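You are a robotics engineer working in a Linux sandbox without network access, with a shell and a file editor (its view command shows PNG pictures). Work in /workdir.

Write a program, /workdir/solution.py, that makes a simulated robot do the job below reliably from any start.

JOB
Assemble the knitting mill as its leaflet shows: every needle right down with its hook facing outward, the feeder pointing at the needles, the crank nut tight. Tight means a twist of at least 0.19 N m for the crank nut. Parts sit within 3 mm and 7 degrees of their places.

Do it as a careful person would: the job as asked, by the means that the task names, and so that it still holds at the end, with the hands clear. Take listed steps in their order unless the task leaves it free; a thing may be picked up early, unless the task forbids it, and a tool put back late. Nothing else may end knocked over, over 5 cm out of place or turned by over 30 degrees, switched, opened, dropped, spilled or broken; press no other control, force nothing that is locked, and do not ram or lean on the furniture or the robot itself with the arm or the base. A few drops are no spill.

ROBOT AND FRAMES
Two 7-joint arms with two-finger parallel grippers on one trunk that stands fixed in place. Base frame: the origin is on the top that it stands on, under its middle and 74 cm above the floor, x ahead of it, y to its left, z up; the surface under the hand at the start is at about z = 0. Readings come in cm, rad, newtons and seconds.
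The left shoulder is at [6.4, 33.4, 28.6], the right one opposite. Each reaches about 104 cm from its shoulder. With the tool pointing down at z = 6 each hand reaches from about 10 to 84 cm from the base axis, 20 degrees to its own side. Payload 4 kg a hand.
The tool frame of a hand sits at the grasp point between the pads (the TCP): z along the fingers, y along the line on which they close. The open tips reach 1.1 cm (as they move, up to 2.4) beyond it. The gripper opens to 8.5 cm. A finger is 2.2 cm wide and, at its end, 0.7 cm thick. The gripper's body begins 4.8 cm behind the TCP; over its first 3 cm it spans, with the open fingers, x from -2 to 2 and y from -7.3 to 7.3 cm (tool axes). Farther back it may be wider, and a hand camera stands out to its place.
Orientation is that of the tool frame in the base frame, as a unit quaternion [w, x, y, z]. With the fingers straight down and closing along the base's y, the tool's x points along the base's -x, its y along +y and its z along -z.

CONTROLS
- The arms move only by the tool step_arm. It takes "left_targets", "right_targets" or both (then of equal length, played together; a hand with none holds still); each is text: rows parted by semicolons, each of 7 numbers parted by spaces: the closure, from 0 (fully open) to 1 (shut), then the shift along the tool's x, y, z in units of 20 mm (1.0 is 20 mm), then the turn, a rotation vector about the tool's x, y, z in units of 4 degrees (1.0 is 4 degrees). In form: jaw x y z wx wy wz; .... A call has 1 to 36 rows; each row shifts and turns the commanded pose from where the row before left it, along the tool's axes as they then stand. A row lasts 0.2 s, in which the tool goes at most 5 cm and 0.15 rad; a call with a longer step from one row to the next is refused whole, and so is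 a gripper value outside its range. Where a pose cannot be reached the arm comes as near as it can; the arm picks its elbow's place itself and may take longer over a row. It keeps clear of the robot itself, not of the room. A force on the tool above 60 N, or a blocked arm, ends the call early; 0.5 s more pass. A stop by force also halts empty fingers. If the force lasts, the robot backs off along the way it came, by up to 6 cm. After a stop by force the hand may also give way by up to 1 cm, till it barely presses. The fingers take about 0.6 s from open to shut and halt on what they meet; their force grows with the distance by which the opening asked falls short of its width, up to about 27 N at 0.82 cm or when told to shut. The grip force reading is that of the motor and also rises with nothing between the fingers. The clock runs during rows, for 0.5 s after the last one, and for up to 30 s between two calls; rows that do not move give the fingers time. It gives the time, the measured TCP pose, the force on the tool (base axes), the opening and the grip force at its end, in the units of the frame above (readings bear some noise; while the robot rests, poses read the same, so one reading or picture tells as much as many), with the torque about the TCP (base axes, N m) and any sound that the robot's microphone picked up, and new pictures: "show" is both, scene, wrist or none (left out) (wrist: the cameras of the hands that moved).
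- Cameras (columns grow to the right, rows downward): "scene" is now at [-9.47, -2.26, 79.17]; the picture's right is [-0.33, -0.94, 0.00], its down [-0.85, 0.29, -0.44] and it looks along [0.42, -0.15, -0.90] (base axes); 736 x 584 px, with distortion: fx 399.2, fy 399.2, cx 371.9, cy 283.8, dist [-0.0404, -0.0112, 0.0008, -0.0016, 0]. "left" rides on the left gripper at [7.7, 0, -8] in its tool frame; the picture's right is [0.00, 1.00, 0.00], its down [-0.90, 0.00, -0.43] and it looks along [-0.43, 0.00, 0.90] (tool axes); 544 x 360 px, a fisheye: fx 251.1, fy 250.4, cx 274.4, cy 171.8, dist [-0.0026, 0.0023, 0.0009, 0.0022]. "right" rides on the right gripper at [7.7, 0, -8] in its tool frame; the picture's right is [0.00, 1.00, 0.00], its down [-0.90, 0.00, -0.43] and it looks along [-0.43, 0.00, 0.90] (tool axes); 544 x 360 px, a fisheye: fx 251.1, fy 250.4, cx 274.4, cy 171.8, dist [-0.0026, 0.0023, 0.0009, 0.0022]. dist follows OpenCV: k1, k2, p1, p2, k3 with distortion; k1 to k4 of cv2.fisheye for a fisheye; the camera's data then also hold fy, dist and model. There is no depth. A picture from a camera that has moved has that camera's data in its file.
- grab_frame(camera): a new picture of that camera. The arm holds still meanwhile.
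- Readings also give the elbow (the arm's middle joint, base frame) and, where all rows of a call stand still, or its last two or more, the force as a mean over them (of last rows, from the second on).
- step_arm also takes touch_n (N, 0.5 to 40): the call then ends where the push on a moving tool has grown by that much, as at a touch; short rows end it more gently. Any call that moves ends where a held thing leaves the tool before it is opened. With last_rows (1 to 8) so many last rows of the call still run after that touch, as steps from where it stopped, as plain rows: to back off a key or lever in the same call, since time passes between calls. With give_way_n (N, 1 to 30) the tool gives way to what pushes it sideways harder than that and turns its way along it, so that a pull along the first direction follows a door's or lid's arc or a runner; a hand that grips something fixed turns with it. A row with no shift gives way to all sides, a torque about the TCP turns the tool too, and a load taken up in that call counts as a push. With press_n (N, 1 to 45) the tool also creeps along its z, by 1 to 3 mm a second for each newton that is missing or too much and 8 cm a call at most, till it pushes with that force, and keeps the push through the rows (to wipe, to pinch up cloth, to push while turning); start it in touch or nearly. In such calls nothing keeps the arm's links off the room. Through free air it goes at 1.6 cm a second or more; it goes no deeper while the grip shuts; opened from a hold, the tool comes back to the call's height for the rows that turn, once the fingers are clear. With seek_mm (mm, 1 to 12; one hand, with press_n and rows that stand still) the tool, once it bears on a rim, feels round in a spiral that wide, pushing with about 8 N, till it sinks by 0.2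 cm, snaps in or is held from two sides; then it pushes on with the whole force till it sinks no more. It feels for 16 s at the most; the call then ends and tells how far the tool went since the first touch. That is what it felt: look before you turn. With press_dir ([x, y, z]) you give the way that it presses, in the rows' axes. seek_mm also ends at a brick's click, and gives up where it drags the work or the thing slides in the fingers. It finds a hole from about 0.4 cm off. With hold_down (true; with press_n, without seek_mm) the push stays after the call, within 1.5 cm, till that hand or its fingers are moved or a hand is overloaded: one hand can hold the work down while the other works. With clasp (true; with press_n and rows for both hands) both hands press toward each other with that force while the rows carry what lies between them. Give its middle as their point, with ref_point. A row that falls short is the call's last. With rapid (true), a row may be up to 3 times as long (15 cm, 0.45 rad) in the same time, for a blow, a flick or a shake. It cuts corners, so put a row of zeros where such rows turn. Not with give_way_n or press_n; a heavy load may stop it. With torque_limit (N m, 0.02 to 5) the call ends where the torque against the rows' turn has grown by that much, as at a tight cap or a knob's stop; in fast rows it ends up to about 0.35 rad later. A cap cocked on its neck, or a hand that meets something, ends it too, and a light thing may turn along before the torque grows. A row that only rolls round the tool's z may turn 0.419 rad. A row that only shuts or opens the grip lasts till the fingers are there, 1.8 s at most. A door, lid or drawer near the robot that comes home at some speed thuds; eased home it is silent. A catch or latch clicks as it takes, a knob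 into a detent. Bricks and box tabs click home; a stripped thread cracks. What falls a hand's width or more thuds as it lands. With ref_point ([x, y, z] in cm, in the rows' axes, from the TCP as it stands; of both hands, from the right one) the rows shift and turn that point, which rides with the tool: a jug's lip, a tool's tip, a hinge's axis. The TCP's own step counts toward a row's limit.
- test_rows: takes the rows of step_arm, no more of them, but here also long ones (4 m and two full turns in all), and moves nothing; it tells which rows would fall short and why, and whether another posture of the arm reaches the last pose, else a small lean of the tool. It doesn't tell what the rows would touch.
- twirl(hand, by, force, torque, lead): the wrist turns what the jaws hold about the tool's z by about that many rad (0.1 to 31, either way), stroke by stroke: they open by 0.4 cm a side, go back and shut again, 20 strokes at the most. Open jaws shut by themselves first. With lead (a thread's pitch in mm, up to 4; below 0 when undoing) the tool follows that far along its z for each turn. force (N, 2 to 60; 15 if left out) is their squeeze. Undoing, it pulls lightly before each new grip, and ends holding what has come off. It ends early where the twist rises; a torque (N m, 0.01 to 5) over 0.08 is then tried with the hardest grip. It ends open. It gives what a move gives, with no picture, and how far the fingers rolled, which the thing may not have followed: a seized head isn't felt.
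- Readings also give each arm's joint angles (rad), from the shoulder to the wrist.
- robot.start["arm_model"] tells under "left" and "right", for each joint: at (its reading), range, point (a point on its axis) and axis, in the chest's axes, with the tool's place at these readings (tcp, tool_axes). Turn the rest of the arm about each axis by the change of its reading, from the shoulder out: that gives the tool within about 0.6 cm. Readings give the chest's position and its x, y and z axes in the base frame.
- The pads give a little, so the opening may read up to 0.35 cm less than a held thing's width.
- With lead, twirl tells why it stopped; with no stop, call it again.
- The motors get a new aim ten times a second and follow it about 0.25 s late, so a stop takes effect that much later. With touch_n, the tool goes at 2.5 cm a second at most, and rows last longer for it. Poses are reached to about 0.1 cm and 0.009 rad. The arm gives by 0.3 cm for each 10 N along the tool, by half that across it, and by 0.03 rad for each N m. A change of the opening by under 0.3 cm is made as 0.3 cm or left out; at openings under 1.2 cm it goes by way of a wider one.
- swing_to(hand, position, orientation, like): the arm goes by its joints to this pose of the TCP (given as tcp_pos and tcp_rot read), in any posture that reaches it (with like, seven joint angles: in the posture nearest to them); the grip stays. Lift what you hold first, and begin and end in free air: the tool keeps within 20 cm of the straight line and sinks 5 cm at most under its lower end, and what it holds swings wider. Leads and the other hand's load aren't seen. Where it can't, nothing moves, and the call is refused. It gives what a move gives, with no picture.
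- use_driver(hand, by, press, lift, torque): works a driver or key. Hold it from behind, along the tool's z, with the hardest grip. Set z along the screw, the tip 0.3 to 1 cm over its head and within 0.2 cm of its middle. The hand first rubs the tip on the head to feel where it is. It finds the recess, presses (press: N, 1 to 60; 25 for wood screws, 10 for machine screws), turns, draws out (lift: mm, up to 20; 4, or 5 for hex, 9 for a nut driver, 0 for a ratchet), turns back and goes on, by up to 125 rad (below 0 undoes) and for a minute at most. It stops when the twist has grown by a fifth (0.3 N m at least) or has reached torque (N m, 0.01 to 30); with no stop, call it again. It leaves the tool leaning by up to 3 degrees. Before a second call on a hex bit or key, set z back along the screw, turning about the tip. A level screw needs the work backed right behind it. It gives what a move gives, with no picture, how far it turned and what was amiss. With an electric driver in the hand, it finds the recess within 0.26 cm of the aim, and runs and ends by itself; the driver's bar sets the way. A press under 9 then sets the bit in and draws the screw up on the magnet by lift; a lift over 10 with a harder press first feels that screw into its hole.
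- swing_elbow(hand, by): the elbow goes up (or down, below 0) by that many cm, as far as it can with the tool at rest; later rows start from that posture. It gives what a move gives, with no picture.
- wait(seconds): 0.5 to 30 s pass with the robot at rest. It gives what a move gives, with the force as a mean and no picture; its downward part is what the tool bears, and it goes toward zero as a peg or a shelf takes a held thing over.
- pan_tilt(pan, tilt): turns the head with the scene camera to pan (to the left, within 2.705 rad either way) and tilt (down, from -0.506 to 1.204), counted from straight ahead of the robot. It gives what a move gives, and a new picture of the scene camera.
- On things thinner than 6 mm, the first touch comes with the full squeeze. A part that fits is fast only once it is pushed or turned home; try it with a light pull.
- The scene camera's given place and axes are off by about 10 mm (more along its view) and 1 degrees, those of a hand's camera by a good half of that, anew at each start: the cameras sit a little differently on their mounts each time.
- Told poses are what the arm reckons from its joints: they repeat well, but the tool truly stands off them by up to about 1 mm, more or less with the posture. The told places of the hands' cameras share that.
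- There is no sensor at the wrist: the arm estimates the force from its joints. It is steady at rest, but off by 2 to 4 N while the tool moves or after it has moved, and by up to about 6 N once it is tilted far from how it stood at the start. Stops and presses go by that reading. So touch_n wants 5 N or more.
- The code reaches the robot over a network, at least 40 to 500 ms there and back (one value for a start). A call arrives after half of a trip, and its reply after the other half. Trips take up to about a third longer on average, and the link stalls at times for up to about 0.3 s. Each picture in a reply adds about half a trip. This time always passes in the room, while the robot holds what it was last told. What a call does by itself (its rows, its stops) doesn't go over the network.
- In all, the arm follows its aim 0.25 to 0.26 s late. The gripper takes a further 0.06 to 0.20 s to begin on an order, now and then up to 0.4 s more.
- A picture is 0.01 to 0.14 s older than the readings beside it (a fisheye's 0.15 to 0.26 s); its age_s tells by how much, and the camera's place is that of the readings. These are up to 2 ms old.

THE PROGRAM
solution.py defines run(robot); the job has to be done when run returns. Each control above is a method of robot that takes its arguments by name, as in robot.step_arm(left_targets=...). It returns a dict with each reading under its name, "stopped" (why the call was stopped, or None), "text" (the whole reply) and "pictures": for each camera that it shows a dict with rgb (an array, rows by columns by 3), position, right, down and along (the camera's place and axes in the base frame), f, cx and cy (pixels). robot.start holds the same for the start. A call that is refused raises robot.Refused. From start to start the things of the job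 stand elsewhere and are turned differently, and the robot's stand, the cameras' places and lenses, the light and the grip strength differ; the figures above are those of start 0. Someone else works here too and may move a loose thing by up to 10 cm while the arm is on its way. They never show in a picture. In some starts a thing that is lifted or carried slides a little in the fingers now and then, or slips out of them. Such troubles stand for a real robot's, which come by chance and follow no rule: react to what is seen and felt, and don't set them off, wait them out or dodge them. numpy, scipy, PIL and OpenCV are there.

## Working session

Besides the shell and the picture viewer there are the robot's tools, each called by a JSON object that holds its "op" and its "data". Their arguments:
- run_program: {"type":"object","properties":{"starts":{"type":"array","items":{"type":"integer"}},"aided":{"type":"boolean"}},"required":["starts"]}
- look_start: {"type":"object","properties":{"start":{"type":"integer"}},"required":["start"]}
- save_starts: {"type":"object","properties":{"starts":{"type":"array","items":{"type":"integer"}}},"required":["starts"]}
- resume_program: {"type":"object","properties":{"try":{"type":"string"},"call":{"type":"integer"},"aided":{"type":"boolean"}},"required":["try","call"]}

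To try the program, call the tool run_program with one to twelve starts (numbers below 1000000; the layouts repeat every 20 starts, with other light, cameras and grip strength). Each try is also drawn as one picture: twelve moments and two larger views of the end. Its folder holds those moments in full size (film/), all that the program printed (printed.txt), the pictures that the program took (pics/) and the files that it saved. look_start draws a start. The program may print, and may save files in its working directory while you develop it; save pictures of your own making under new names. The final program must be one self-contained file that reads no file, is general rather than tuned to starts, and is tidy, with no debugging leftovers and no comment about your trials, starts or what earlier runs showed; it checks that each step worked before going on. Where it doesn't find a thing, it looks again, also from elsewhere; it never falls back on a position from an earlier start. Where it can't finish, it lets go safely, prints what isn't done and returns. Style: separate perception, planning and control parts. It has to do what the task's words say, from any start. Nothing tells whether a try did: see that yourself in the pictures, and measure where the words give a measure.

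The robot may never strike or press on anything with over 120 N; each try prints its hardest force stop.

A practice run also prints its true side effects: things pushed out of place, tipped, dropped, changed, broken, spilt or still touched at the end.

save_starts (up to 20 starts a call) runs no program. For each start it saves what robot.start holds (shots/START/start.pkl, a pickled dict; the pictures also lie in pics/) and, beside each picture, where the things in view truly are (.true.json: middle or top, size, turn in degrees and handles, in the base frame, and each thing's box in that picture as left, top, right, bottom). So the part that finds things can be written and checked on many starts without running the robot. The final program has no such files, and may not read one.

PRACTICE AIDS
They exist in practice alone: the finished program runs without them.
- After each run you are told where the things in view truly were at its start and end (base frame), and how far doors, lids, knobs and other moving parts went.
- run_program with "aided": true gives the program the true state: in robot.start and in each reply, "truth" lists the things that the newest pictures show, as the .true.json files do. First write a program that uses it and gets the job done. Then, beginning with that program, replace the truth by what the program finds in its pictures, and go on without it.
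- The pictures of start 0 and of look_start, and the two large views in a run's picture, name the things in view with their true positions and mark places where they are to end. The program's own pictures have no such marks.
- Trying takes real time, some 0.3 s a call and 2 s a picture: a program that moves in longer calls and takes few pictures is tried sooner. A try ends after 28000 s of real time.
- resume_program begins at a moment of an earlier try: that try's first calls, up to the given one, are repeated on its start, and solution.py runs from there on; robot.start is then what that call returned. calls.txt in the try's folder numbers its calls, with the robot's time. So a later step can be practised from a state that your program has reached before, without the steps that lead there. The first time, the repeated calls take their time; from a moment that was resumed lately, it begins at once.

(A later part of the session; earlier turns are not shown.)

```bash
cd /workdir && wc -l src/*
```

```text
  230 src/a_geometry.py
  181 src/b_kit.py
  442 src/c_perception.py
  200 src/d_planning.py
  160 src/e_control.py
   60 src/f_cell.py
  346 src/g_task.py
 1619 total
```

```bash
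cd /workdir && cat src/a_geometry.py src/b_kit.py
```

```text
"""Assembles the knitting mill in the leaflet's order: cam ring, needle cylinder, crank, crank
nut, twelve needles, feeder mast, yarn feeder.

Parts are found by their colour and then measured by fitting their edges in the hand cameras'
pictures. A held part and its seat are measured in one picture, so that the arm's own errors drop
out; the last centimetres go by touch. Each step is checked before the next one begins.
"""
from collections import Counter, namedtuple
from functools import cached_property, lru_cache
from itertools import product

import cv2
import numpy as np
from scipy.ndimage import gaussian_filter1d
from scipy.optimize import least_squares
from scipy.signal import find_peaks
from scipy.spatial.transform import Rotation

# ======================================================================================
# Geometry. Lengths are in cm, angles in degrees, poses are 4 x 4 matrices.
# ======================================================================================

UP = np.array([0.0, 0.0, 1.0])


def pose(position=(0, 0, 0), yaw=0.0):
    c, s = np.cos(np.radians(yaw)), np.sin(np.radians(yaw))
    x, y, z = position
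    return np.array([[c, -s, 0, x], [s, c, 0, y], [0, 0, 1, z], [0, 0, 0, 1.0]])


def shift(x=0.0, y=0.0, z=0.0):
    return pose((x, y, z))


def raised(frame, by):
    return shift(z=by) @ frame


def twist(step):
    """The pose given by a shift (three numbers) and a rotation vector (three more)."""
    result = np.eye(4)
    result[:3, :3] = cv2.Rodrigues(np.radians(np.asarray(step[3:6], float)))[0]
    result[:3, 3] = step[:3]
    return result


def turn(x=0.0, y=0.0, z=0.0):
    return twist([0, 0, 0, x, y, z])


def untwist(frame):
    return np.r_[frame[:3, 3], np.degrees(Rotation.from_matrix(frame[:3, :3]).as_rotvec())]


def inverse(frame):
    result = np.eye(4)
    result[:3, :3] = frame[:3, :3].T
    result[:3, 3] = -frame[:3, :3].T @ frame[:3, 3]
    return result


def apply(frame, points):
    return np.asarray(points, float) @ frame[:3, :3].T + frame[:3, 3]


def from_axes(axes, position):
    """The pose with these three, not quite square, axes."""
    left, _, right = np.linalg.svd(np.array(axes, float).T)
    result = pose(position)
    result[:3, :3] = left @ right
    return result


def yaw_of(frame):
    return np.degrees(np.arctan2(frame[1, 0] - frame[0, 1], frame[0, 0] + frame[1, 1]))


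def tilt_of(frame):
    return np.degrees(np.arccos(np.clip(frame[2, 2], -1, 1)))


def wrap(angle, period=360.0):
    return (angle + period / 2) % period - period / 2


def unit(vectors):
    vectors = np.asarray(vectors, float)
    return vectors / np.maximum(np.linalg.norm(vectors, axis=-1, keepdims=True), 1e-12)


def distance(a, b):
    return float(np.linalg.norm(a[:3, 3] - b[:3, 3]))


def angle_between(a, b):
    return float(np.linalg.norm(untwist(inverse(a) @ b)[3:]))


def at_height(xy, z):
    return np.c_[xy, np.broadcast_to(z, len(xy))]


class Circle:
    def __init__(self, radius, centre=(0, 0)):
        self.radius, self.centre = radius, np.array(centre, float)

    def depth(self, xy):
        """How far points lie inside the outline."""
        return self.radius - np.linalg.norm(xy - self.centre, axis=-1)

    def points_at(self, angles):
        normals = np.c_[np.cos(angles), np.sin(angles)]
        return self.centre + self.radius * normals, normals

    def samples(self, spacing):
        """Points on the outline and their outward normals."""
        count = max(8, int(round(2 * np.pi * self.radius / spacing / 4)) * 4)
        return self.points_at((np.arange(count) + 0.5) * 2 * np.pi / count)

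    def contour(self, spacing):
        return self.samples(spacing)[0]

    def flanks(self, eye):
        """Where the outline's wall ends as seen from an eye."""
        away = eye[:2] - self.centre
        span = np.arccos(min(1.0, self.radius / max(np.linalg.norm(away), 1e-6)))
        return self.points_at(np.arctan2(away[1], away[0]) + np.array([-span, span]))[0]


class Polygon:
    """A convex outline, counterclockwise."""

    def __init__(self, corners):
        self.corners = np.array(corners, float)
        self.sides = np.roll(self.corners, -1, 0) - self.corners
        self.lengths = np.linalg.norm(self.sides, axis=1)
        self.normals = unit(self.sides[:, ::-1] * [1, -1])
        self.offsets = (self.normals * self.corners).sum(1)
        self.centre = self.corners.mean(0)
        self.radius = np.linalg.norm(self.corners - self.centre, axis=1).max()

    def depth(self, xy):
        return (self.offsets - xy @ self.normals.T).min(-1)

    def samples(self, spacing):
        counts = np.maximum(2, np.round(self.lengths / spacing)).astype(int)
        spare = np.minimum(0.33, 0.8 * spacing / self.lengths)
        along = np.concatenate([np.linspace(s, 1 - s, n) for s, n in zip(spare, counts)])
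        side = np.repeat(np.arange(len(counts)), counts)
        return self.corners[side] + along[:, None] * self.sides[side], self.normals[side]

    def contour(self, spacing):
        return np.vstack([self.corners, self.samples(spacing)[0]])

    def flanks(self, eye):
        facing = self.normals @ eye[:2] > self.offsets
        return self.corners[facing != np.roll(facing, 1)]


def rectangle(length, width, centre=(0, 0), yaw=0.0):
    corners = np.array([[-1, -1], [1, -1], [1, 1], [-1, 1]]) * [length / 2, width / 2]
    return Polygon(corners @ pose(yaw=yaw)[:2, :2].T + centre)


def square(side, centre=(0, 0)):
    return rectangle(side, side, centre)


class Prism:
    """An outline drawn up from one height to another, with holes right through. A blunt one stands
    for a rounded shape that shows no edges."""

    def __init__(self, outline, bottom, top, holes=(), blunt=False):
        self.outline, self.bottom, self.top = outline, bottom, top
        self.holes, self.blunt = holes, blunt

    def depth(self, points):
        """How far points lie inside; outside it is negative and no more than the true gap."""
        depth = np.minimum(points[..., 2] - self.bottom, self.top - points[..., 2])
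        depth = np.minimum(depth, self.outline.depth(points[..., :2]))
        for hole in self.holes:
            depth = np.minimum(depth, -hole.depth(points[..., :2]))
        return depth

    def hides(self, points, eye, margin):
        """Whether the lines of sight from the points to the eye come within a margin of it."""
        sight = eye - points
        slope = np.where(np.abs(sight[:, 2]) < 1e-9, 1e-9, sight[:, 2])
        levels = np.array([[self.bottom - margin], [self.top + margin]])
        slab = np.sort((levels - points[:, 2]) / slope, axis=0)
        flat = np.maximum((sight[:, :2] ** 2).sum(1), 1e-9)
        offset = self.outline.centre - points[:, :2]
        nearest = (offset * sight[:, :2]).sum(1) / flat
        chord = nearest ** 2 - ((offset ** 2).sum(1) - (self.outline.radius + 0.3) ** 2) / flat
        half = np.sqrt(np.maximum(chord, 0))
        first = np.maximum(np.maximum(slab[0], nearest - half), 0)
        last = np.minimum(np.minimum(slab[1], nearest + half), 1)
        crossing = first < last
        hidden = np.zeros(len(points), bool)
        if crossing.any():
            steps = np.linspace(first[crossing], last[crossing], 18)[1:-1, :, None]
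            trail = points[crossing] + steps * sight[crossing]
            hidden[crossing] = (self.depth(trail) > -margin).any(0)
        return hidden

    def edges(self, eye, spacing):
        """Points on the rims and flanks that an eye can tell apart, and their directions."""
        height = self.top - self.bottom
        for outline, outward in [(self.outline, 1)] + [(hole, -1) for hole in self.holes]:
            xy, normals = outline.samples(spacing)
            along = at_height(normals[:, ::-1] * [-1, 1], 0)
            for z, upward in ((self.top, 1), (self.bottom, -1)):
                points = at_height(xy, z)
                wall = outward * height * (unit(eye - points)[:, :2] * normals).sum(1) / spacing
                distinct = (wall > 0.7) | ((wall < 0.1) & (upward * (eye[2] - z) > 0))
                yield points[distinct], along[distinct]
        for xy in self.outline.flanks(eye):
            sight = unit(eye - [*xy, self.bottom + height / 2])
            count = int(height * np.hypot(sight[0], sight[1]) / spacing)
            levels = np.linspace(self.bottom, self.top, count + 1)[1:-1]
            yield at_height(np.tile(xy, (len(levels), 1)), levels), np.tile(UP, (len(levels), 1))

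    def surface(self, spacing):
        """Points on its walls."""
        xy = np.vstack([outline.contour(spacing) for outline in (self.outline, *self.holes)])
        levels = np.linspace(self.bottom, self.top, 2 + int((self.top - self.bottom) / spacing))
        return np.vstack([at_height(xy, z) for z in levels])


# ======================================================================================
# The kit. A part's frame lies on its underside, with z up as the part stands in the mill.
# ======================================================================================

Pinch = namedtuple("Pinch", "frame width bite effort")
Body = namedtuple("Body", "part place")
DOWN = turn(y=180)


def pinch(point, closing, width, bite, effort=0.0):
    """Where the pads take a part from above: the middle of their contact, the direction in which
    they close, the part's width there, how far the tips reach past, and how unwelcome it is."""
    return Pinch(pose(point, closing - 90) @ DOWN, width, bite, effort)


def wall_pinches(radius, z, width, bite):
    return [pinch(apply(turn(z=angle), [radius, 0, z]), angle, width, bite)
            for angle in range(0, 360, 30)]


class Part:
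    """A rigid shape. Marks are outlines seen on it, each with its height; period is the turn
    about z after which it looks the same. Spare pinches will do to move it but not to fit it."""

    def __init__(self, name, solids, marks=(), colour=None, period=360, pinches=(), spare=(),
                 grain=0.6):
        self.name, self.solids, self.marks, self.colour = name, solids, marks, colour
        self.period, self.pinches, self.spare = period, pinches, spare
        self.cloud = np.vstack([solid.surface(grain) for solid in solids])
        self.middle = (self.cloud.min(0) + self.cloud.max(0)) / 2
        self.radius = np.linalg.norm(self.cloud - self.middle, axis=1).max()

    @cached_property
    def bulk(self):
        """Points spread through its first solid."""
        wall = self.solids[0].surface(self.radius)
        ticks = np.linspace(wall.min(0), wall.max(0), 12)[1:-1].T
        points = np.array(list(product(*ticks)))
        return points[self.solids[0].depth(points) > 0.1]

    def depth(self, points):
        return np.max([solid.depth(points) for solid in self.solids], axis=0)

    def hides(self, points, eye, margin):
        sight = unit(eye - points)
        near = np.linalg.norm(np.cross(self.middle - points, sight), axis=1) < self.radius + 0.3
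        hidden = np.zeros(len(points), bool)
        if near.any():
            hidden[near] = np.any([s.hides(points[near], eye, margin) for s in self.solids], axis=0)
        return hidden

    def edges(self, eye, spacing):
        found = [edge for solid in self.solids if not solid.blunt
                 for edge in solid.edges(eye, spacing)]
        for outline, z in self.marks:
            xy, normals = outline.samples(spacing)
            found.append((at_height(xy, z), at_height(normals[:, ::-1] * [-1, 1], 0)))
        return [np.vstack(column) for column in zip(*found)]


def gap(first, second, enough=4.0):
    """The room between two bodies, negative where they overlap."""
    middles = [apply(place, part.middle) for part, place in (first, second)]
    if np.linalg.norm(middles[0] - middles[1]) > first.part.radius + second.part.radius + enough:
        return enough
    for (part, place), (other, where) in ((first, second), (second, first)):
        points = apply(inverse(where) @ place, part.cloud)
        points = points[((points - other.middle) ** 2).sum(1) < (other.radius + enough) ** 2]
        if len(points):
            enough = min(enough, -other.depth(points).max())
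    return enough


def room(bodies, obstacles):
    return min((gap(body, obstacle) for body, obstacle in product(bodies, obstacles)), default=4.0)


BOARD_TOP = 1.1
BASE_HEIGHT = 3.2
SLOT_ANGLES = range(0, 360, 30)
SLOTS = [turn(z=angle) @ shift(4.81, 0, 2.1) for angle in SLOT_ANGLES]
RACK_HOLES = [pose((x, y, 0), -90) for x in (-6.75, -2.25, 2.25, 6.75) for y in (-5, 0, 5)]

# The base's frame lies on its top, in the middle of the disc, with the mast's socket toward +y.
SOCKET, SHAFT = (0, 9.19), (0, -12.78)
BASE = Part("base", [Prism(rectangle(14, 26.4, (0, -2.39)), -BASE_HEIGHT, 0, blunt=True),
                     Prism(rectangle(14.85, 27.03, (0, -2.39)), -2.0, -0.32),
                     Prism(Circle(5.78), 0.1, 0.42),
                     Prism(square(5.19), 0.42, 2.18),
                     Prism(square(4.4), 2.18, 2.44, blunt=True),
                     Prism(square(2.35, SOCKET), 0, 1.8, [square(1.31, SOCKET)]),
                     Prism(Circle(0.88, SHAFT), 0, 0.84),
                     Prism(square(1.0, SHAFT), 0.84, 1.85),
                     Prism(Circle(0.3, SHAFT), 1.85, 3.35)],
            marks=[(Circle(1.99), 2.44)], colour="cream", grain=0.8)
RING = Part("cam ring", [Prism(Circle(6.8), 0, 2.62, [Circle(5.86)])],
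            colour="teal", period=0, pinches=wall_pinches(6.28, 1.8, 1.0, 0.85))
CYLINDER = Part("needle cylinder", [Prism(Circle(5.66), 0, 5.6, [Circle(3.89)]),
                                    Prism(Circle(4.7), 0, 2.0, [square(5.34)])],
                marks=[(rectangle(0.97, 0.67, slot[:2, 3], yaw_of(slot)), 5.6) for slot in SLOTS],
                colour="pink", period=90, pinches=wall_pinches(4.71, 4.4, 1.97, 1.2))
TUBE = Part("tube", [CYLINDER.solids[0], Prism(Circle(4.7), 0, 2.0, blunt=True)], period=0)
CRANK = Part("crank", [Prism(rectangle(6.39, 2.13, (2.04, 0)), 0, 1.2, [square(1.14)]),
                       Prism(Circle(0.77, (4.48, 0)), 1.5, 4.0)],
             colour="teal", pinches=[pinch((0.2, 0, 0.75), 90, 2.18, 0.45)],
             spare=[pinch((2.0, 0, 0.75), 90, 2.18, 0.45), pinch((2.04, 0, 0.75), 0, 6.39, 0.45),
                    *(pinch((4.48, 0, 3.0), angle, 1.55, 1.0) for angle in range(0, 180, 45))])
NUT = Part("crank nut", [Prism(Circle(1.25), 0, 1.2, [Circle(0.34)])], colour="brass", period=0,
           pinches=[pinch((0, 0, 0.8), angle, 2.4, 0.42) for angle in range(0, 180, 30)])
NEEDLE = Part("needle", [Prism(rectangle(0.9, 0.6), 0.12, 7.7),
                         Prism(rectangle(0.66, 0.36), 0, 7.8, blunt=True)], grain=0.5,
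              pinches=[pinch((0, 0, 6.3), 90, 0.6, 1.4), pinch((0, 0, 6.6), 0, 0.9, 1.2, 2.0)])
MAST = Part("feeder mast", [Prism(square(1.21), 0.12, 8.5), Prism(square(0.81), 8.5, 9.6),
                            Prism(square(0.5), 0, 9.8, blunt=True)], period=90,
            pinches=[pinch((0, 0, 7.0), angle, 1.2, 1.5) for angle in (0, 90)])
FEEDER = Part("yarn feeder", [Prism(Polygon([(-1.07, -1.07), (1.05, -1.07), (3.16, -0.37),
                                             (3.16, 0.37), (1.05, 1.07), (-1.07, 1.07)]),
                                    0, 1.2, [square(0.92), Circle(0.24, (2.4, 0))])],
              colour="red", pinches=[pinch((0, 0, 0.75), 90, 2.18, 0.45)],
              spare=[pinch((1.05, 0, 0.75), 0, 4.23, 0.45)])
RACK = Part("needle rack", [Prism(rectangle(17.48, 13.97), 0, 1.95)], colour="wood", period=180,
            grain=1.0)
HOLDER = Part("mast holder", [Prism(square(2.38), 0, 1.8)])
MAST_IN_HOLDER = Part(HOLDER.name, HOLDER.solids + MAST.solids, colour="wood", period=90)
RODS = (NEEDLE, MAST)

# The base stands between stops on a board, and the leaflet leans back behind the board. The bounds
# are the two walls and the shelf with its lamp and brackets. All this is in the base's frame.
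BOARD = Part("board", [Prism(rectangle(34.6, 80.6, (1.5, -3.2)), -4.3, -BASE_HEIGHT)], grain=4)
STOPS = Part("stops", [Prism(square(3.4, (x, y)), -BASE_HEIGHT, -2.0)
                       for x in (-6.7, 6.7) for y in (-15.1, 10.3)], grain=1.0)
TABLE = Part("table", [Prism(rectangle(80, 120), -8, -4.3)], grain=10)
UNSEEN = Part("things not yet seen", [Prism(rectangle(46, 84, (-3, -3)), -4, 7)], grain=10)
LEAFLET = Part("leaflet", [Prism(rectangle(6, 52, (3, 0)), 0, 33)], grain=4)
LEAFLET_PLACE = shift(20.8, -6, -4.3) @ turn(y=23)
BOUNDS = Part("bounds", [Prism(rectangle(10, 130, (44, 0)), -5, 90),
                         Prism(rectangle(100, 10, (0, -64)), -5, 90),
                         Prism(rectangle(30, 160, (33, 10)), 63.5, 110),
                         Prism(rectangle(20, 160, (32, 10)), 61, 64),
                         Prism(rectangle(10, 160, (39, 10)), 51, 62)], grain=15)

# The robot's own columns, in its frame.
TRUNK = Part("trunk", [Prism(Circle(5.0, (6, side * 33)), 0, 20) for side in (1, -1)]
             + [Prism(Circle(7.0, (6, side * 33)), 20, 35) for side in (1, -1)]
             + [Prism(rectangle(22, 9, (-2, 0)), 0, 16), Prism(square(12, (-5, 0)), 16, 85)],
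             grain=2)
# Wrist and camera, in the tool frame.
WRIST = Part("wrist", [Prism(Circle(4.7), -36, -9), Prism(rectangle(17, 5, (2, 0)), -12.5, -7.3)],
             grain=1.5)


def tip_reach(opening):
    """How far the fingertips reach beyond the TCP."""
    return np.sqrt(5.75 ** 2 - (opening / 2 - 0.57) ** 2) - 3.3


@lru_cache(maxsize=None)
def fingers(opening):
    """The fingers and their links in the tool frame."""
    tip, inner = tip_reach(opening), opening / 2
    solids = [Prism(rectangle(4, 2 * min(inner + 4.6, 7.3)), -4.8, max(tip - 5.8, -4.7)),
              Prism(rectangle(4, 12.4 + 0.26 * opening), -10, -4.8)]
    steps = ((2.2, 0.7, 0.9, 0), (2.2, 1.2, 3.9, 0.9), (2.8, 3.1, 6.0, 3.9))
    for side, (width, thickness, back, front) in product((1, -1), steps):
        outline = rectangle(width, thickness, (0, side * (inner + thickness / 2)))
        solids.append(Prism(outline, tip - back, tip - front))
    return Part("fingers", solids, grain=0.8)


def hand(tool, opening):
    return [Body(fingers(round(opening, 1)), tool), Body(WRIST, tool)]


def link(start, end):
    """An arm's link between two joints."""
    along = unit(end - start)
    across = unit(np.cross(along, [1.0, 0.1, 0.0]))
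    part = Part("link", [Prism(Circle(6.0), -4, np.linalg.norm(end - start) + 4)], grain=4)
    return Body(part, from_axes([across, np.cross(along, across), along], start))
```

```bash
cd /workdir && cat src/g_task.py
```

```text
# ======================================================================================
# The job
# ======================================================================================

# Seats are given in the host's frame. So far above its seat a part meets its guide (entry), and is
# surely inside it (caught).
Step = namedtuple("Step", "part host seats entry caught")
NEEDLES = [f"needle {number}" for number in range(1, 13)]
LOOSE = (RACK, CYLINDER, RING, CRANK, FEEDER, NUT, MAST_IN_HOLDER)
LEANS = (0, -10, 10, -20, 20, -30, 30)
NUT_SEAT, NUT_PITCH, NUT_TORQUE = shift(*SHAFT, 2.04), 1.0, 0.3
# Where, in the base's frame, the hands look for a thing that is missing.
LOOKOUTS = [(x, y, -3) for x in (6, -10) for y in (-30, -12, 8, 28)]
# Offsets in the tool's axes for further tries at a narrow hole.
NUDGES = [(0, 0), (0, 0), (0.08, 0), (-0.08, 0), (0, 0.08), (0, -0.08), (0.17, 0), (-0.17, 0)]


def turned(position, step):
    return [pose(position, yaw) for yaw in range(0, 360, step)]


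STEPS = [Step(RING, BASE, turned((0, 0, 0), 30), 0.42, 0.25),
         Step(CYLINDER, BASE, turned((0, 0, 0.6), 90), 1.85, 1.0),
         Step(CRANK, BASE, [pose((*SHAFT, 0.84), 180)], 2.55, 0.6),
         Step(NUT, BASE, turned((*SHAFT, 2.5), 30), 0.85, 0.4),
         *[Step(NEEDLE, CYLINDER, SLOTS, 3.5, 2.0)] * len(SLOTS),
         Step(MAST, BASE, turned((*SOCKET, 0), 90), 1.8, 1.0),
         Step(FEEDER, MAST, turned((0, 0, 8.5), 90), 1.3, 0.7)]


class Workshop(Cell):
    """Keeps track of where the things are, by looking with the hands."""

    def __init__(self, robot):
        super().__init__(robot)
        self.taken = set()

    def find_base(self):
        """Finds the base with the head. That camera's place is off mostly along its view."""
        picture = self.robot.start["pictures"]["scene"]
        for pan, tilt in ((0, 1.1), (0.4, 1.0), (-0.4, 1.0), (0, 0.8), (None, None)):
            view = View(picture, told_camera(picture))
            found = find(view, BASE, self.scene)
            if found and found[0].quality > 0.55:
                place, along = found[0].place, view.camera[:3, 2]
                return pose(along * (BOARD_TOP + BASE_HEIGHT - place[2, 3]) / along[2]) @ place
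            if pan is not None:
                picture = self.robot.pan_tilt(pan=pan, tilt=tilt)["pictures"]["scene"]
        raise Setback("the mill's base is nowhere to be seen")

    def calibrate(self, arm):
        """Finds how the camera sits on the hand by looking at the base from three sides."""
        views = []
        for tool in circuit(arm, apply(self.scene.base, BASE.middle), 24, self.obstacles(arm)):
            self.travel(arm, tool)
            views.append(arm.look())
        fits = [sight_base(view, self.scene.base) for view in views]
        if len(fits) < 3 or min(found.quality for found in fits) < 0.45:
            raise Setback(f"the {arm.side} camera cannot make out the base")
        mount, self.scene.base, misfit = camera_mount(views, [found.place for found in fits], arm.mount)
        if misfit > 5:
            raise Setback(f"the {arm.side} camera's views do not agree")
        arm.mount = mount
        for view in views:
            view.camera = view.tool @ mount
        return views

    def spot(self, views, part):
        """Notes the part's best place in the views. Returns whether it is in any."""
        found = max((each for view in views for each in find(view, part, self.scene)),
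                    key=merit, default=None)
        if found is None or merit(found) < 0.45:
            return False
        place = found.place if leans(found.place) else self.scene.settled(part, found.place)
        if part is RACK:
            self.stock(place)
        elif part is MAST_IN_HOLDER:
            self.scene.note(MAST.name, MAST, place)
            self.scene.note(HOLDER.name, HOLDER, place)
        else:
            self.scene.note(part.name, part, place)
        return True

    def stock(self, rack):
        """Notes where the rack stands, and with it the needles that are still in it."""
        rack = rack @ turn(z=180 * round(yaw_of(inverse(self.scene.base) @ rack) / 180))
        self.scene.note(RACK.name, RACK, rack)
        for name, hole in zip(NEEDLES, RACK_HOLES):
            if name not in self.taken:
                self.scene.note(name, NEEDLE, rack @ hole)

    def survey(self):
        if self.scene.base is None:
            self.scene.base = self.find_base()
        self.scene.note(UNSEEN.name, UNSEEN, self.scene.base)
        for arm in self.arms:
            self.withdraw(arm)
        views = []
        for arm, side in zip(self.arms[::-1], (-1, 1)):
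            self.engage(arm)
            views += self.calibrate(arm)
            views.append(self.look_at(arm, apply(self.scene.base, (3, 17 * side, -3)), 38))
        del self.scene.things[UNSEEN.name]
        for part in LOOSE:
            if not self.spot(views, part):
                self.locate(part)

    def locate(self, part):
        """Looks for a missing part: first under the hand that is out, then all over the board."""
        arm = self.working()
        here = np.r_[arm.aim[:2, 3], BOARD_TOP]
        points = sorted(apply(self.scene.base, LOOKOUTS), key=lambda point: np.linalg.norm(point - here))
        for point in (here, *points):
            for arm in (self.working(), self.other(self.working())):
                if vantage(arm, point, 28, self.obstacles(arm, parked=True)) is not None:
                    self.engage(arm)
                    if self.spot([self.look_at(arm, point, 28)], part):
                        return
                    break
        raise Setback(f"the {part.name} is nowhere to be seen")

    def measure_source(self, view, name):
        """Measures a part that is about to be taken. Returns how far it is from where it was."""
        part, before = self.scene[name]
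        if part is NEEDLE:
            rack = track(view, self.scene, RACK.name, 0.8, focus=before[:3, 3])
            if rack.quality < 0.4:
                raise Setback("the needle rack is not where it was")
            self.stock(rack.place)
            place = self.scene[name].place
            found = fit(view, part, place, self.scene.screens(name), (0.03, 0.03, 0.01, 0.2, 0.2, 0.2))
            found = found._replace(place=place)
        elif part is MAST:
            others = self.scene.screens(name, HOLDER.name)
            guess, _ = search(view, MAST_IN_HOLDER, [before], others, 0.8)
            found = fit(view, MAST_IN_HOLDER, guess, others, FLAT)
        else:
            found = refit(view, self.scene, name, before)
            if found.quality < 0.6:
                found = max([found, *(refit(view, self.scene, name, other.place)
                                      for other in find(view, part, self.scene))], key=merit)
        if found.quality < 0.45:
            del self.scene.things[name]
            raise Setback(f"the {name} is not where it was")
        self.scene.note(name, part, found.place)
        return distance(before, found.place) + angle_between(before, found.place) / 15


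class Assembly(Workshop):
    def __init__(self, robot):
        super().__init__(robot)
        self.fitted = {}

    def free_seats(self, step):
        host = self.scene[step.host.name].place
        if step.host is MAST:
            inward = self.scene.base[:3, 3] - host[:3, 3]
            return [max(step.seats, key=lambda seat: (host @ seat)[:3, 0] @ inward)]
        return [seat for seat in step.seats
                if not any(seat is taken for taken in self.fitted.values())]

    def interim(self, part):
        """A step that sets a part down where the board is clear."""
        others = self.scene.screens()
        seats = [seat for x, y in product(range(-8, 13, 5), range(-37, 32, 6))
                 for seat in turned((x, y, -BASE_HEIGHT), 90)]
        rooms = [room([Body(part, self.scene.base @ seat)], others) for seat in seats]
        return Step(part, BOARD, [seat for seat, free in zip(seats, rooms) if free > 0.9 * max(rooms)], 0, 0.5)

    def next_name(self, step):
        """The needles nearest to a shoulder go first, while the cylinder is still open."""
        if step.part is not NEEDLE:
            return step.part.name
        return min((name for name in NEEDLES if name not in self.fitted),
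                   key=lambda name: min(np.linalg.norm(self.scene[name].place[:2, 3]
                                                       - arm.chain.shoulder[:2]) for arm in self.arms))

    def plan_leg(self, name, leg, choices):
        seats, host = self.free_seats(leg), self.scene[leg.host.name].place
        options = []
        for arm in self.arms:
            obstacles = self.obstacles(arm, name, parked=True)
            change = 0.0 if arm is self.working() else 0.7
            options += [(grasp.effort + change, arm, grasp, obstacles) for grasp in choices]
        plan = best_plan(self.scene[name], [host @ seat for seat in seats], options)
        return plan and (plan.arm, plan.grasp, leg, seats[plan.seat])

    def plan(self, name, step):
        """The arm, grasp, leg and seat for a part's next trip. Where no grasp serves both the
        part's place and its seat, that is a trip to an interim place."""
        part = step.part
        plan = (self.plan_leg(name, step, list(grasps(part.pinches, (0,) if part is NUT else LEANS)))
                or self.plan_leg(name, self.interim(part), list(grasps([*part.pinches, *part.spare], LEANS))))
        if plan is None:
            raise Setback(f"neither hand can take the {name}")
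        return plan

    def fetch(self, name, step):
        """Takes a part. It is looked at from above and again between the open fingers."""
        for _ in range(5):
            arm, grasp, leg, seat = self.plan(name, step)
            self.engage(arm)
            self.travel(arm, raised(self.scene[name].place @ grasp.tool, 6))
            arm.open_to(grasp.width + TAKING_GAP)
            if self.measure_source(arm.look(), name) > 1.0:
                continue
            tool = self.scene[name].place @ grasp.tool
            arm.move(raised(tool, 4))
            if not arm.feel(tool) and self.measure_source(arm.look(), name) < 0.5:
                arm.take(*self.scene[name], grasp)
                self.taken.add(name)
                del self.scene.things[name]
                arm.move(raised(tool, 4))
                return arm, leg, seat
            arm.move(raised(tool, 6))
        raise Setback(f"the fingers do not get round the {name}")

    def sight(self, arm, step, seat):
        """Measures the load and its host in one picture. Returns the tool's pose at the seat."""
        view, host = arm.look(), step.host.name
        found = held(view, arm.load, arm.contact)
        if found.quality < 0.3:
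            raise Setback(f"the {step.part.name} cannot be made out in the fingers")
        arm.load = Body(step.part, inverse(view.tool) @ found.place)
        focus = (self.scene[host].place @ seat)[:3, 3]
        measured = track(view, self.scene, host, 0.5, [Body(step.part, found.place)], focus)
        if measured.quality < 0.35:
            raise Setback(f"the {host} is not where it was")
        self.scene.note(host, step.host, measured.place)
        return self.goal(arm, step, seat)

    def goal(self, arm, step, seat):
        return self.scene[step.host.name].place @ seat @ inverse(arm.load.place)

    def insert(self, arm, step, seat):
        """Lowers the load into its seat. A rod would pivot in the fingers if it were rubbed round
        on the rim, so it is lifted and set down anew instead."""
        host = self.scene[step.host.name]
        focus = (host.place @ seat)[:3, 3] + step.entry * UP
        self.travel(arm, hover(arm, self.goal(arm, step, seat), host, focus, step.entry + 1.3,
                               self.obstacles(arm)))
        for nudge in NUDGES if step.part in RODS else NUDGES[:3]:
            goal = self.sight(arm, step, seat)
            start = pose(goal[:3, :2] @ nudge) @ raised(goal, step.entry + 0.5)
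            if np.linalg.norm(start[:2, 3] - arm.aim[:2, 3]) > 0.8:
                arm.move(raised(start, max(arm.aim[2, 3] - start[2, 3], 0)))
            arm.move(start)
            arm.press(10, step.entry + 0.5)
            short = arm.measured[2, 3] - goal[2, 3]
            if short > step.caught and step.part not in RODS:
                arm.seek()
                short = arm.measured[2, 3] - goal[2, 3]
            if 0.25 < short < step.entry - 0.3:
                arm.press(20, short)
                short = arm.measured[2, 3] - goal[2, 3]
            if short < step.caught:
                return
            if short > step.entry - 0.3:
                rim = raised(arm.measured @ arm.load.place, step.entry - short)
                arm.load = Body(step.part, inverse(arm.measured) @ rim)
            arm.move(raised(goal, max(short, step.entry) + 1.0))
        raise Setback(f"the {step.part.name} will not go in")

    def set_down(self, arm, step, seat):
        goal = self.goal(arm, step, seat)
        self.travel(arm, raised(goal, 4))
        arm.move(raised(goal, 1.5))
        arm.press(6, 1.5)

    def release(self, arm, name, step, seat):
        arm.open_to(arm.width + RELEASING_GAP)
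        self.scene.note(name, step.part, self.scene[step.host.name].place @ seat)
        arm.move(raised(arm.aim, 6))

    def inspect(self, arm, name, step, seat):
        view, host = arm.look(), step.host.name
        place = self.scene[host].place @ seat
        found = fit(view, step.part, place, self.scene.screens(name), (0.1, 0.1, 0.5, 2, 2, 3), place)
        if found.quality < 0.35 or distance(found.place, place) > 0.3:
            print(f"the {name} does not sit in its place")

    def mount(self, step):
        name = self.next_name(step)
        for _ in range(3):
            if name not in self.scene.things:
                self.locate(step.part)
            arm, leg, seat = self.fetch(name, step)
            if leg.host is BOARD:
                self.set_down(arm, leg, seat)
            else:
                self.insert(arm, leg, seat)
            self.release(arm, name, leg, seat)
            if leg is step:
                self.inspect(arm, name, step, seat)
                self.fitted[name] = seat
                return
        raise Setback(f"the {name} cannot be taken in a way that suits its seat")

    def tighten(self):
        """Screws the nut down with the hand that is above it. The fingertips are brought back to
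        just above the crank between the rounds."""
        arm, grip = self.working(), NUT.pinches[0]
        arm.open_to(grip.width + TAKING_GAP)
        nut = self.scene[NUT.name].place[:3, 3]
        base = track(arm.look(), self.scene, BASE.name, 0.5, focus=nut)
        seat = (base.place if base.quality > 0.35 else self.scene.base) @ NUT_SEAT
        tool = pose(seat[:3, 3] + (0.35 + tip_reach(grip.width)) * UP, yaw_of(arm.aim @ DOWN)) @ DOWN
        arm.move(raised(tool, 3))
        if arm.feel(tool):
            raise Setback("the fingers do not get round the crank nut")
        for _ in range(10):
            if arm.screw(NUT_TORQUE, NUT_PITCH):
                self.scene.note(NUT.name, NUT, seat)
                arm.move(raised(tool, 6))
                self.inspect(arm, NUT.name, STEPS[3], NUT_SEAT)
                return
            arm.move(pose([*arm.aim[:2, 3], tool[2, 3]]) @ pose(-tool[:3, 3]) @ tool)
        raise Setback("the crank nut does not become tight")

    def recover(self):
        arm = self.working()
        if arm.load:
            raise RuntimeError("load")
        arm.move(raised(arm.aim, max(self.scene.base[2, 3] + 14 - arm.aim[2, 3], 0)))

    def persist(self, action, *arguments):
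        for _ in range(3):
            try:
                return action(*arguments)
            except Setback as setback:
                print(f"Trying again: {setback}.")
                self.recover()
        raise Setback("three tries failed")

    def build(self):
        self.persist(self.survey)
        for step in STEPS[len(self.fitted):]:
            self.persist(self.mount, step)
            if step.part is NUT:
                self.persist(self.tighten)
        for arm in self.arms:
            self.park(arm)


def run(robot):
    Assembly(robot).build()
```

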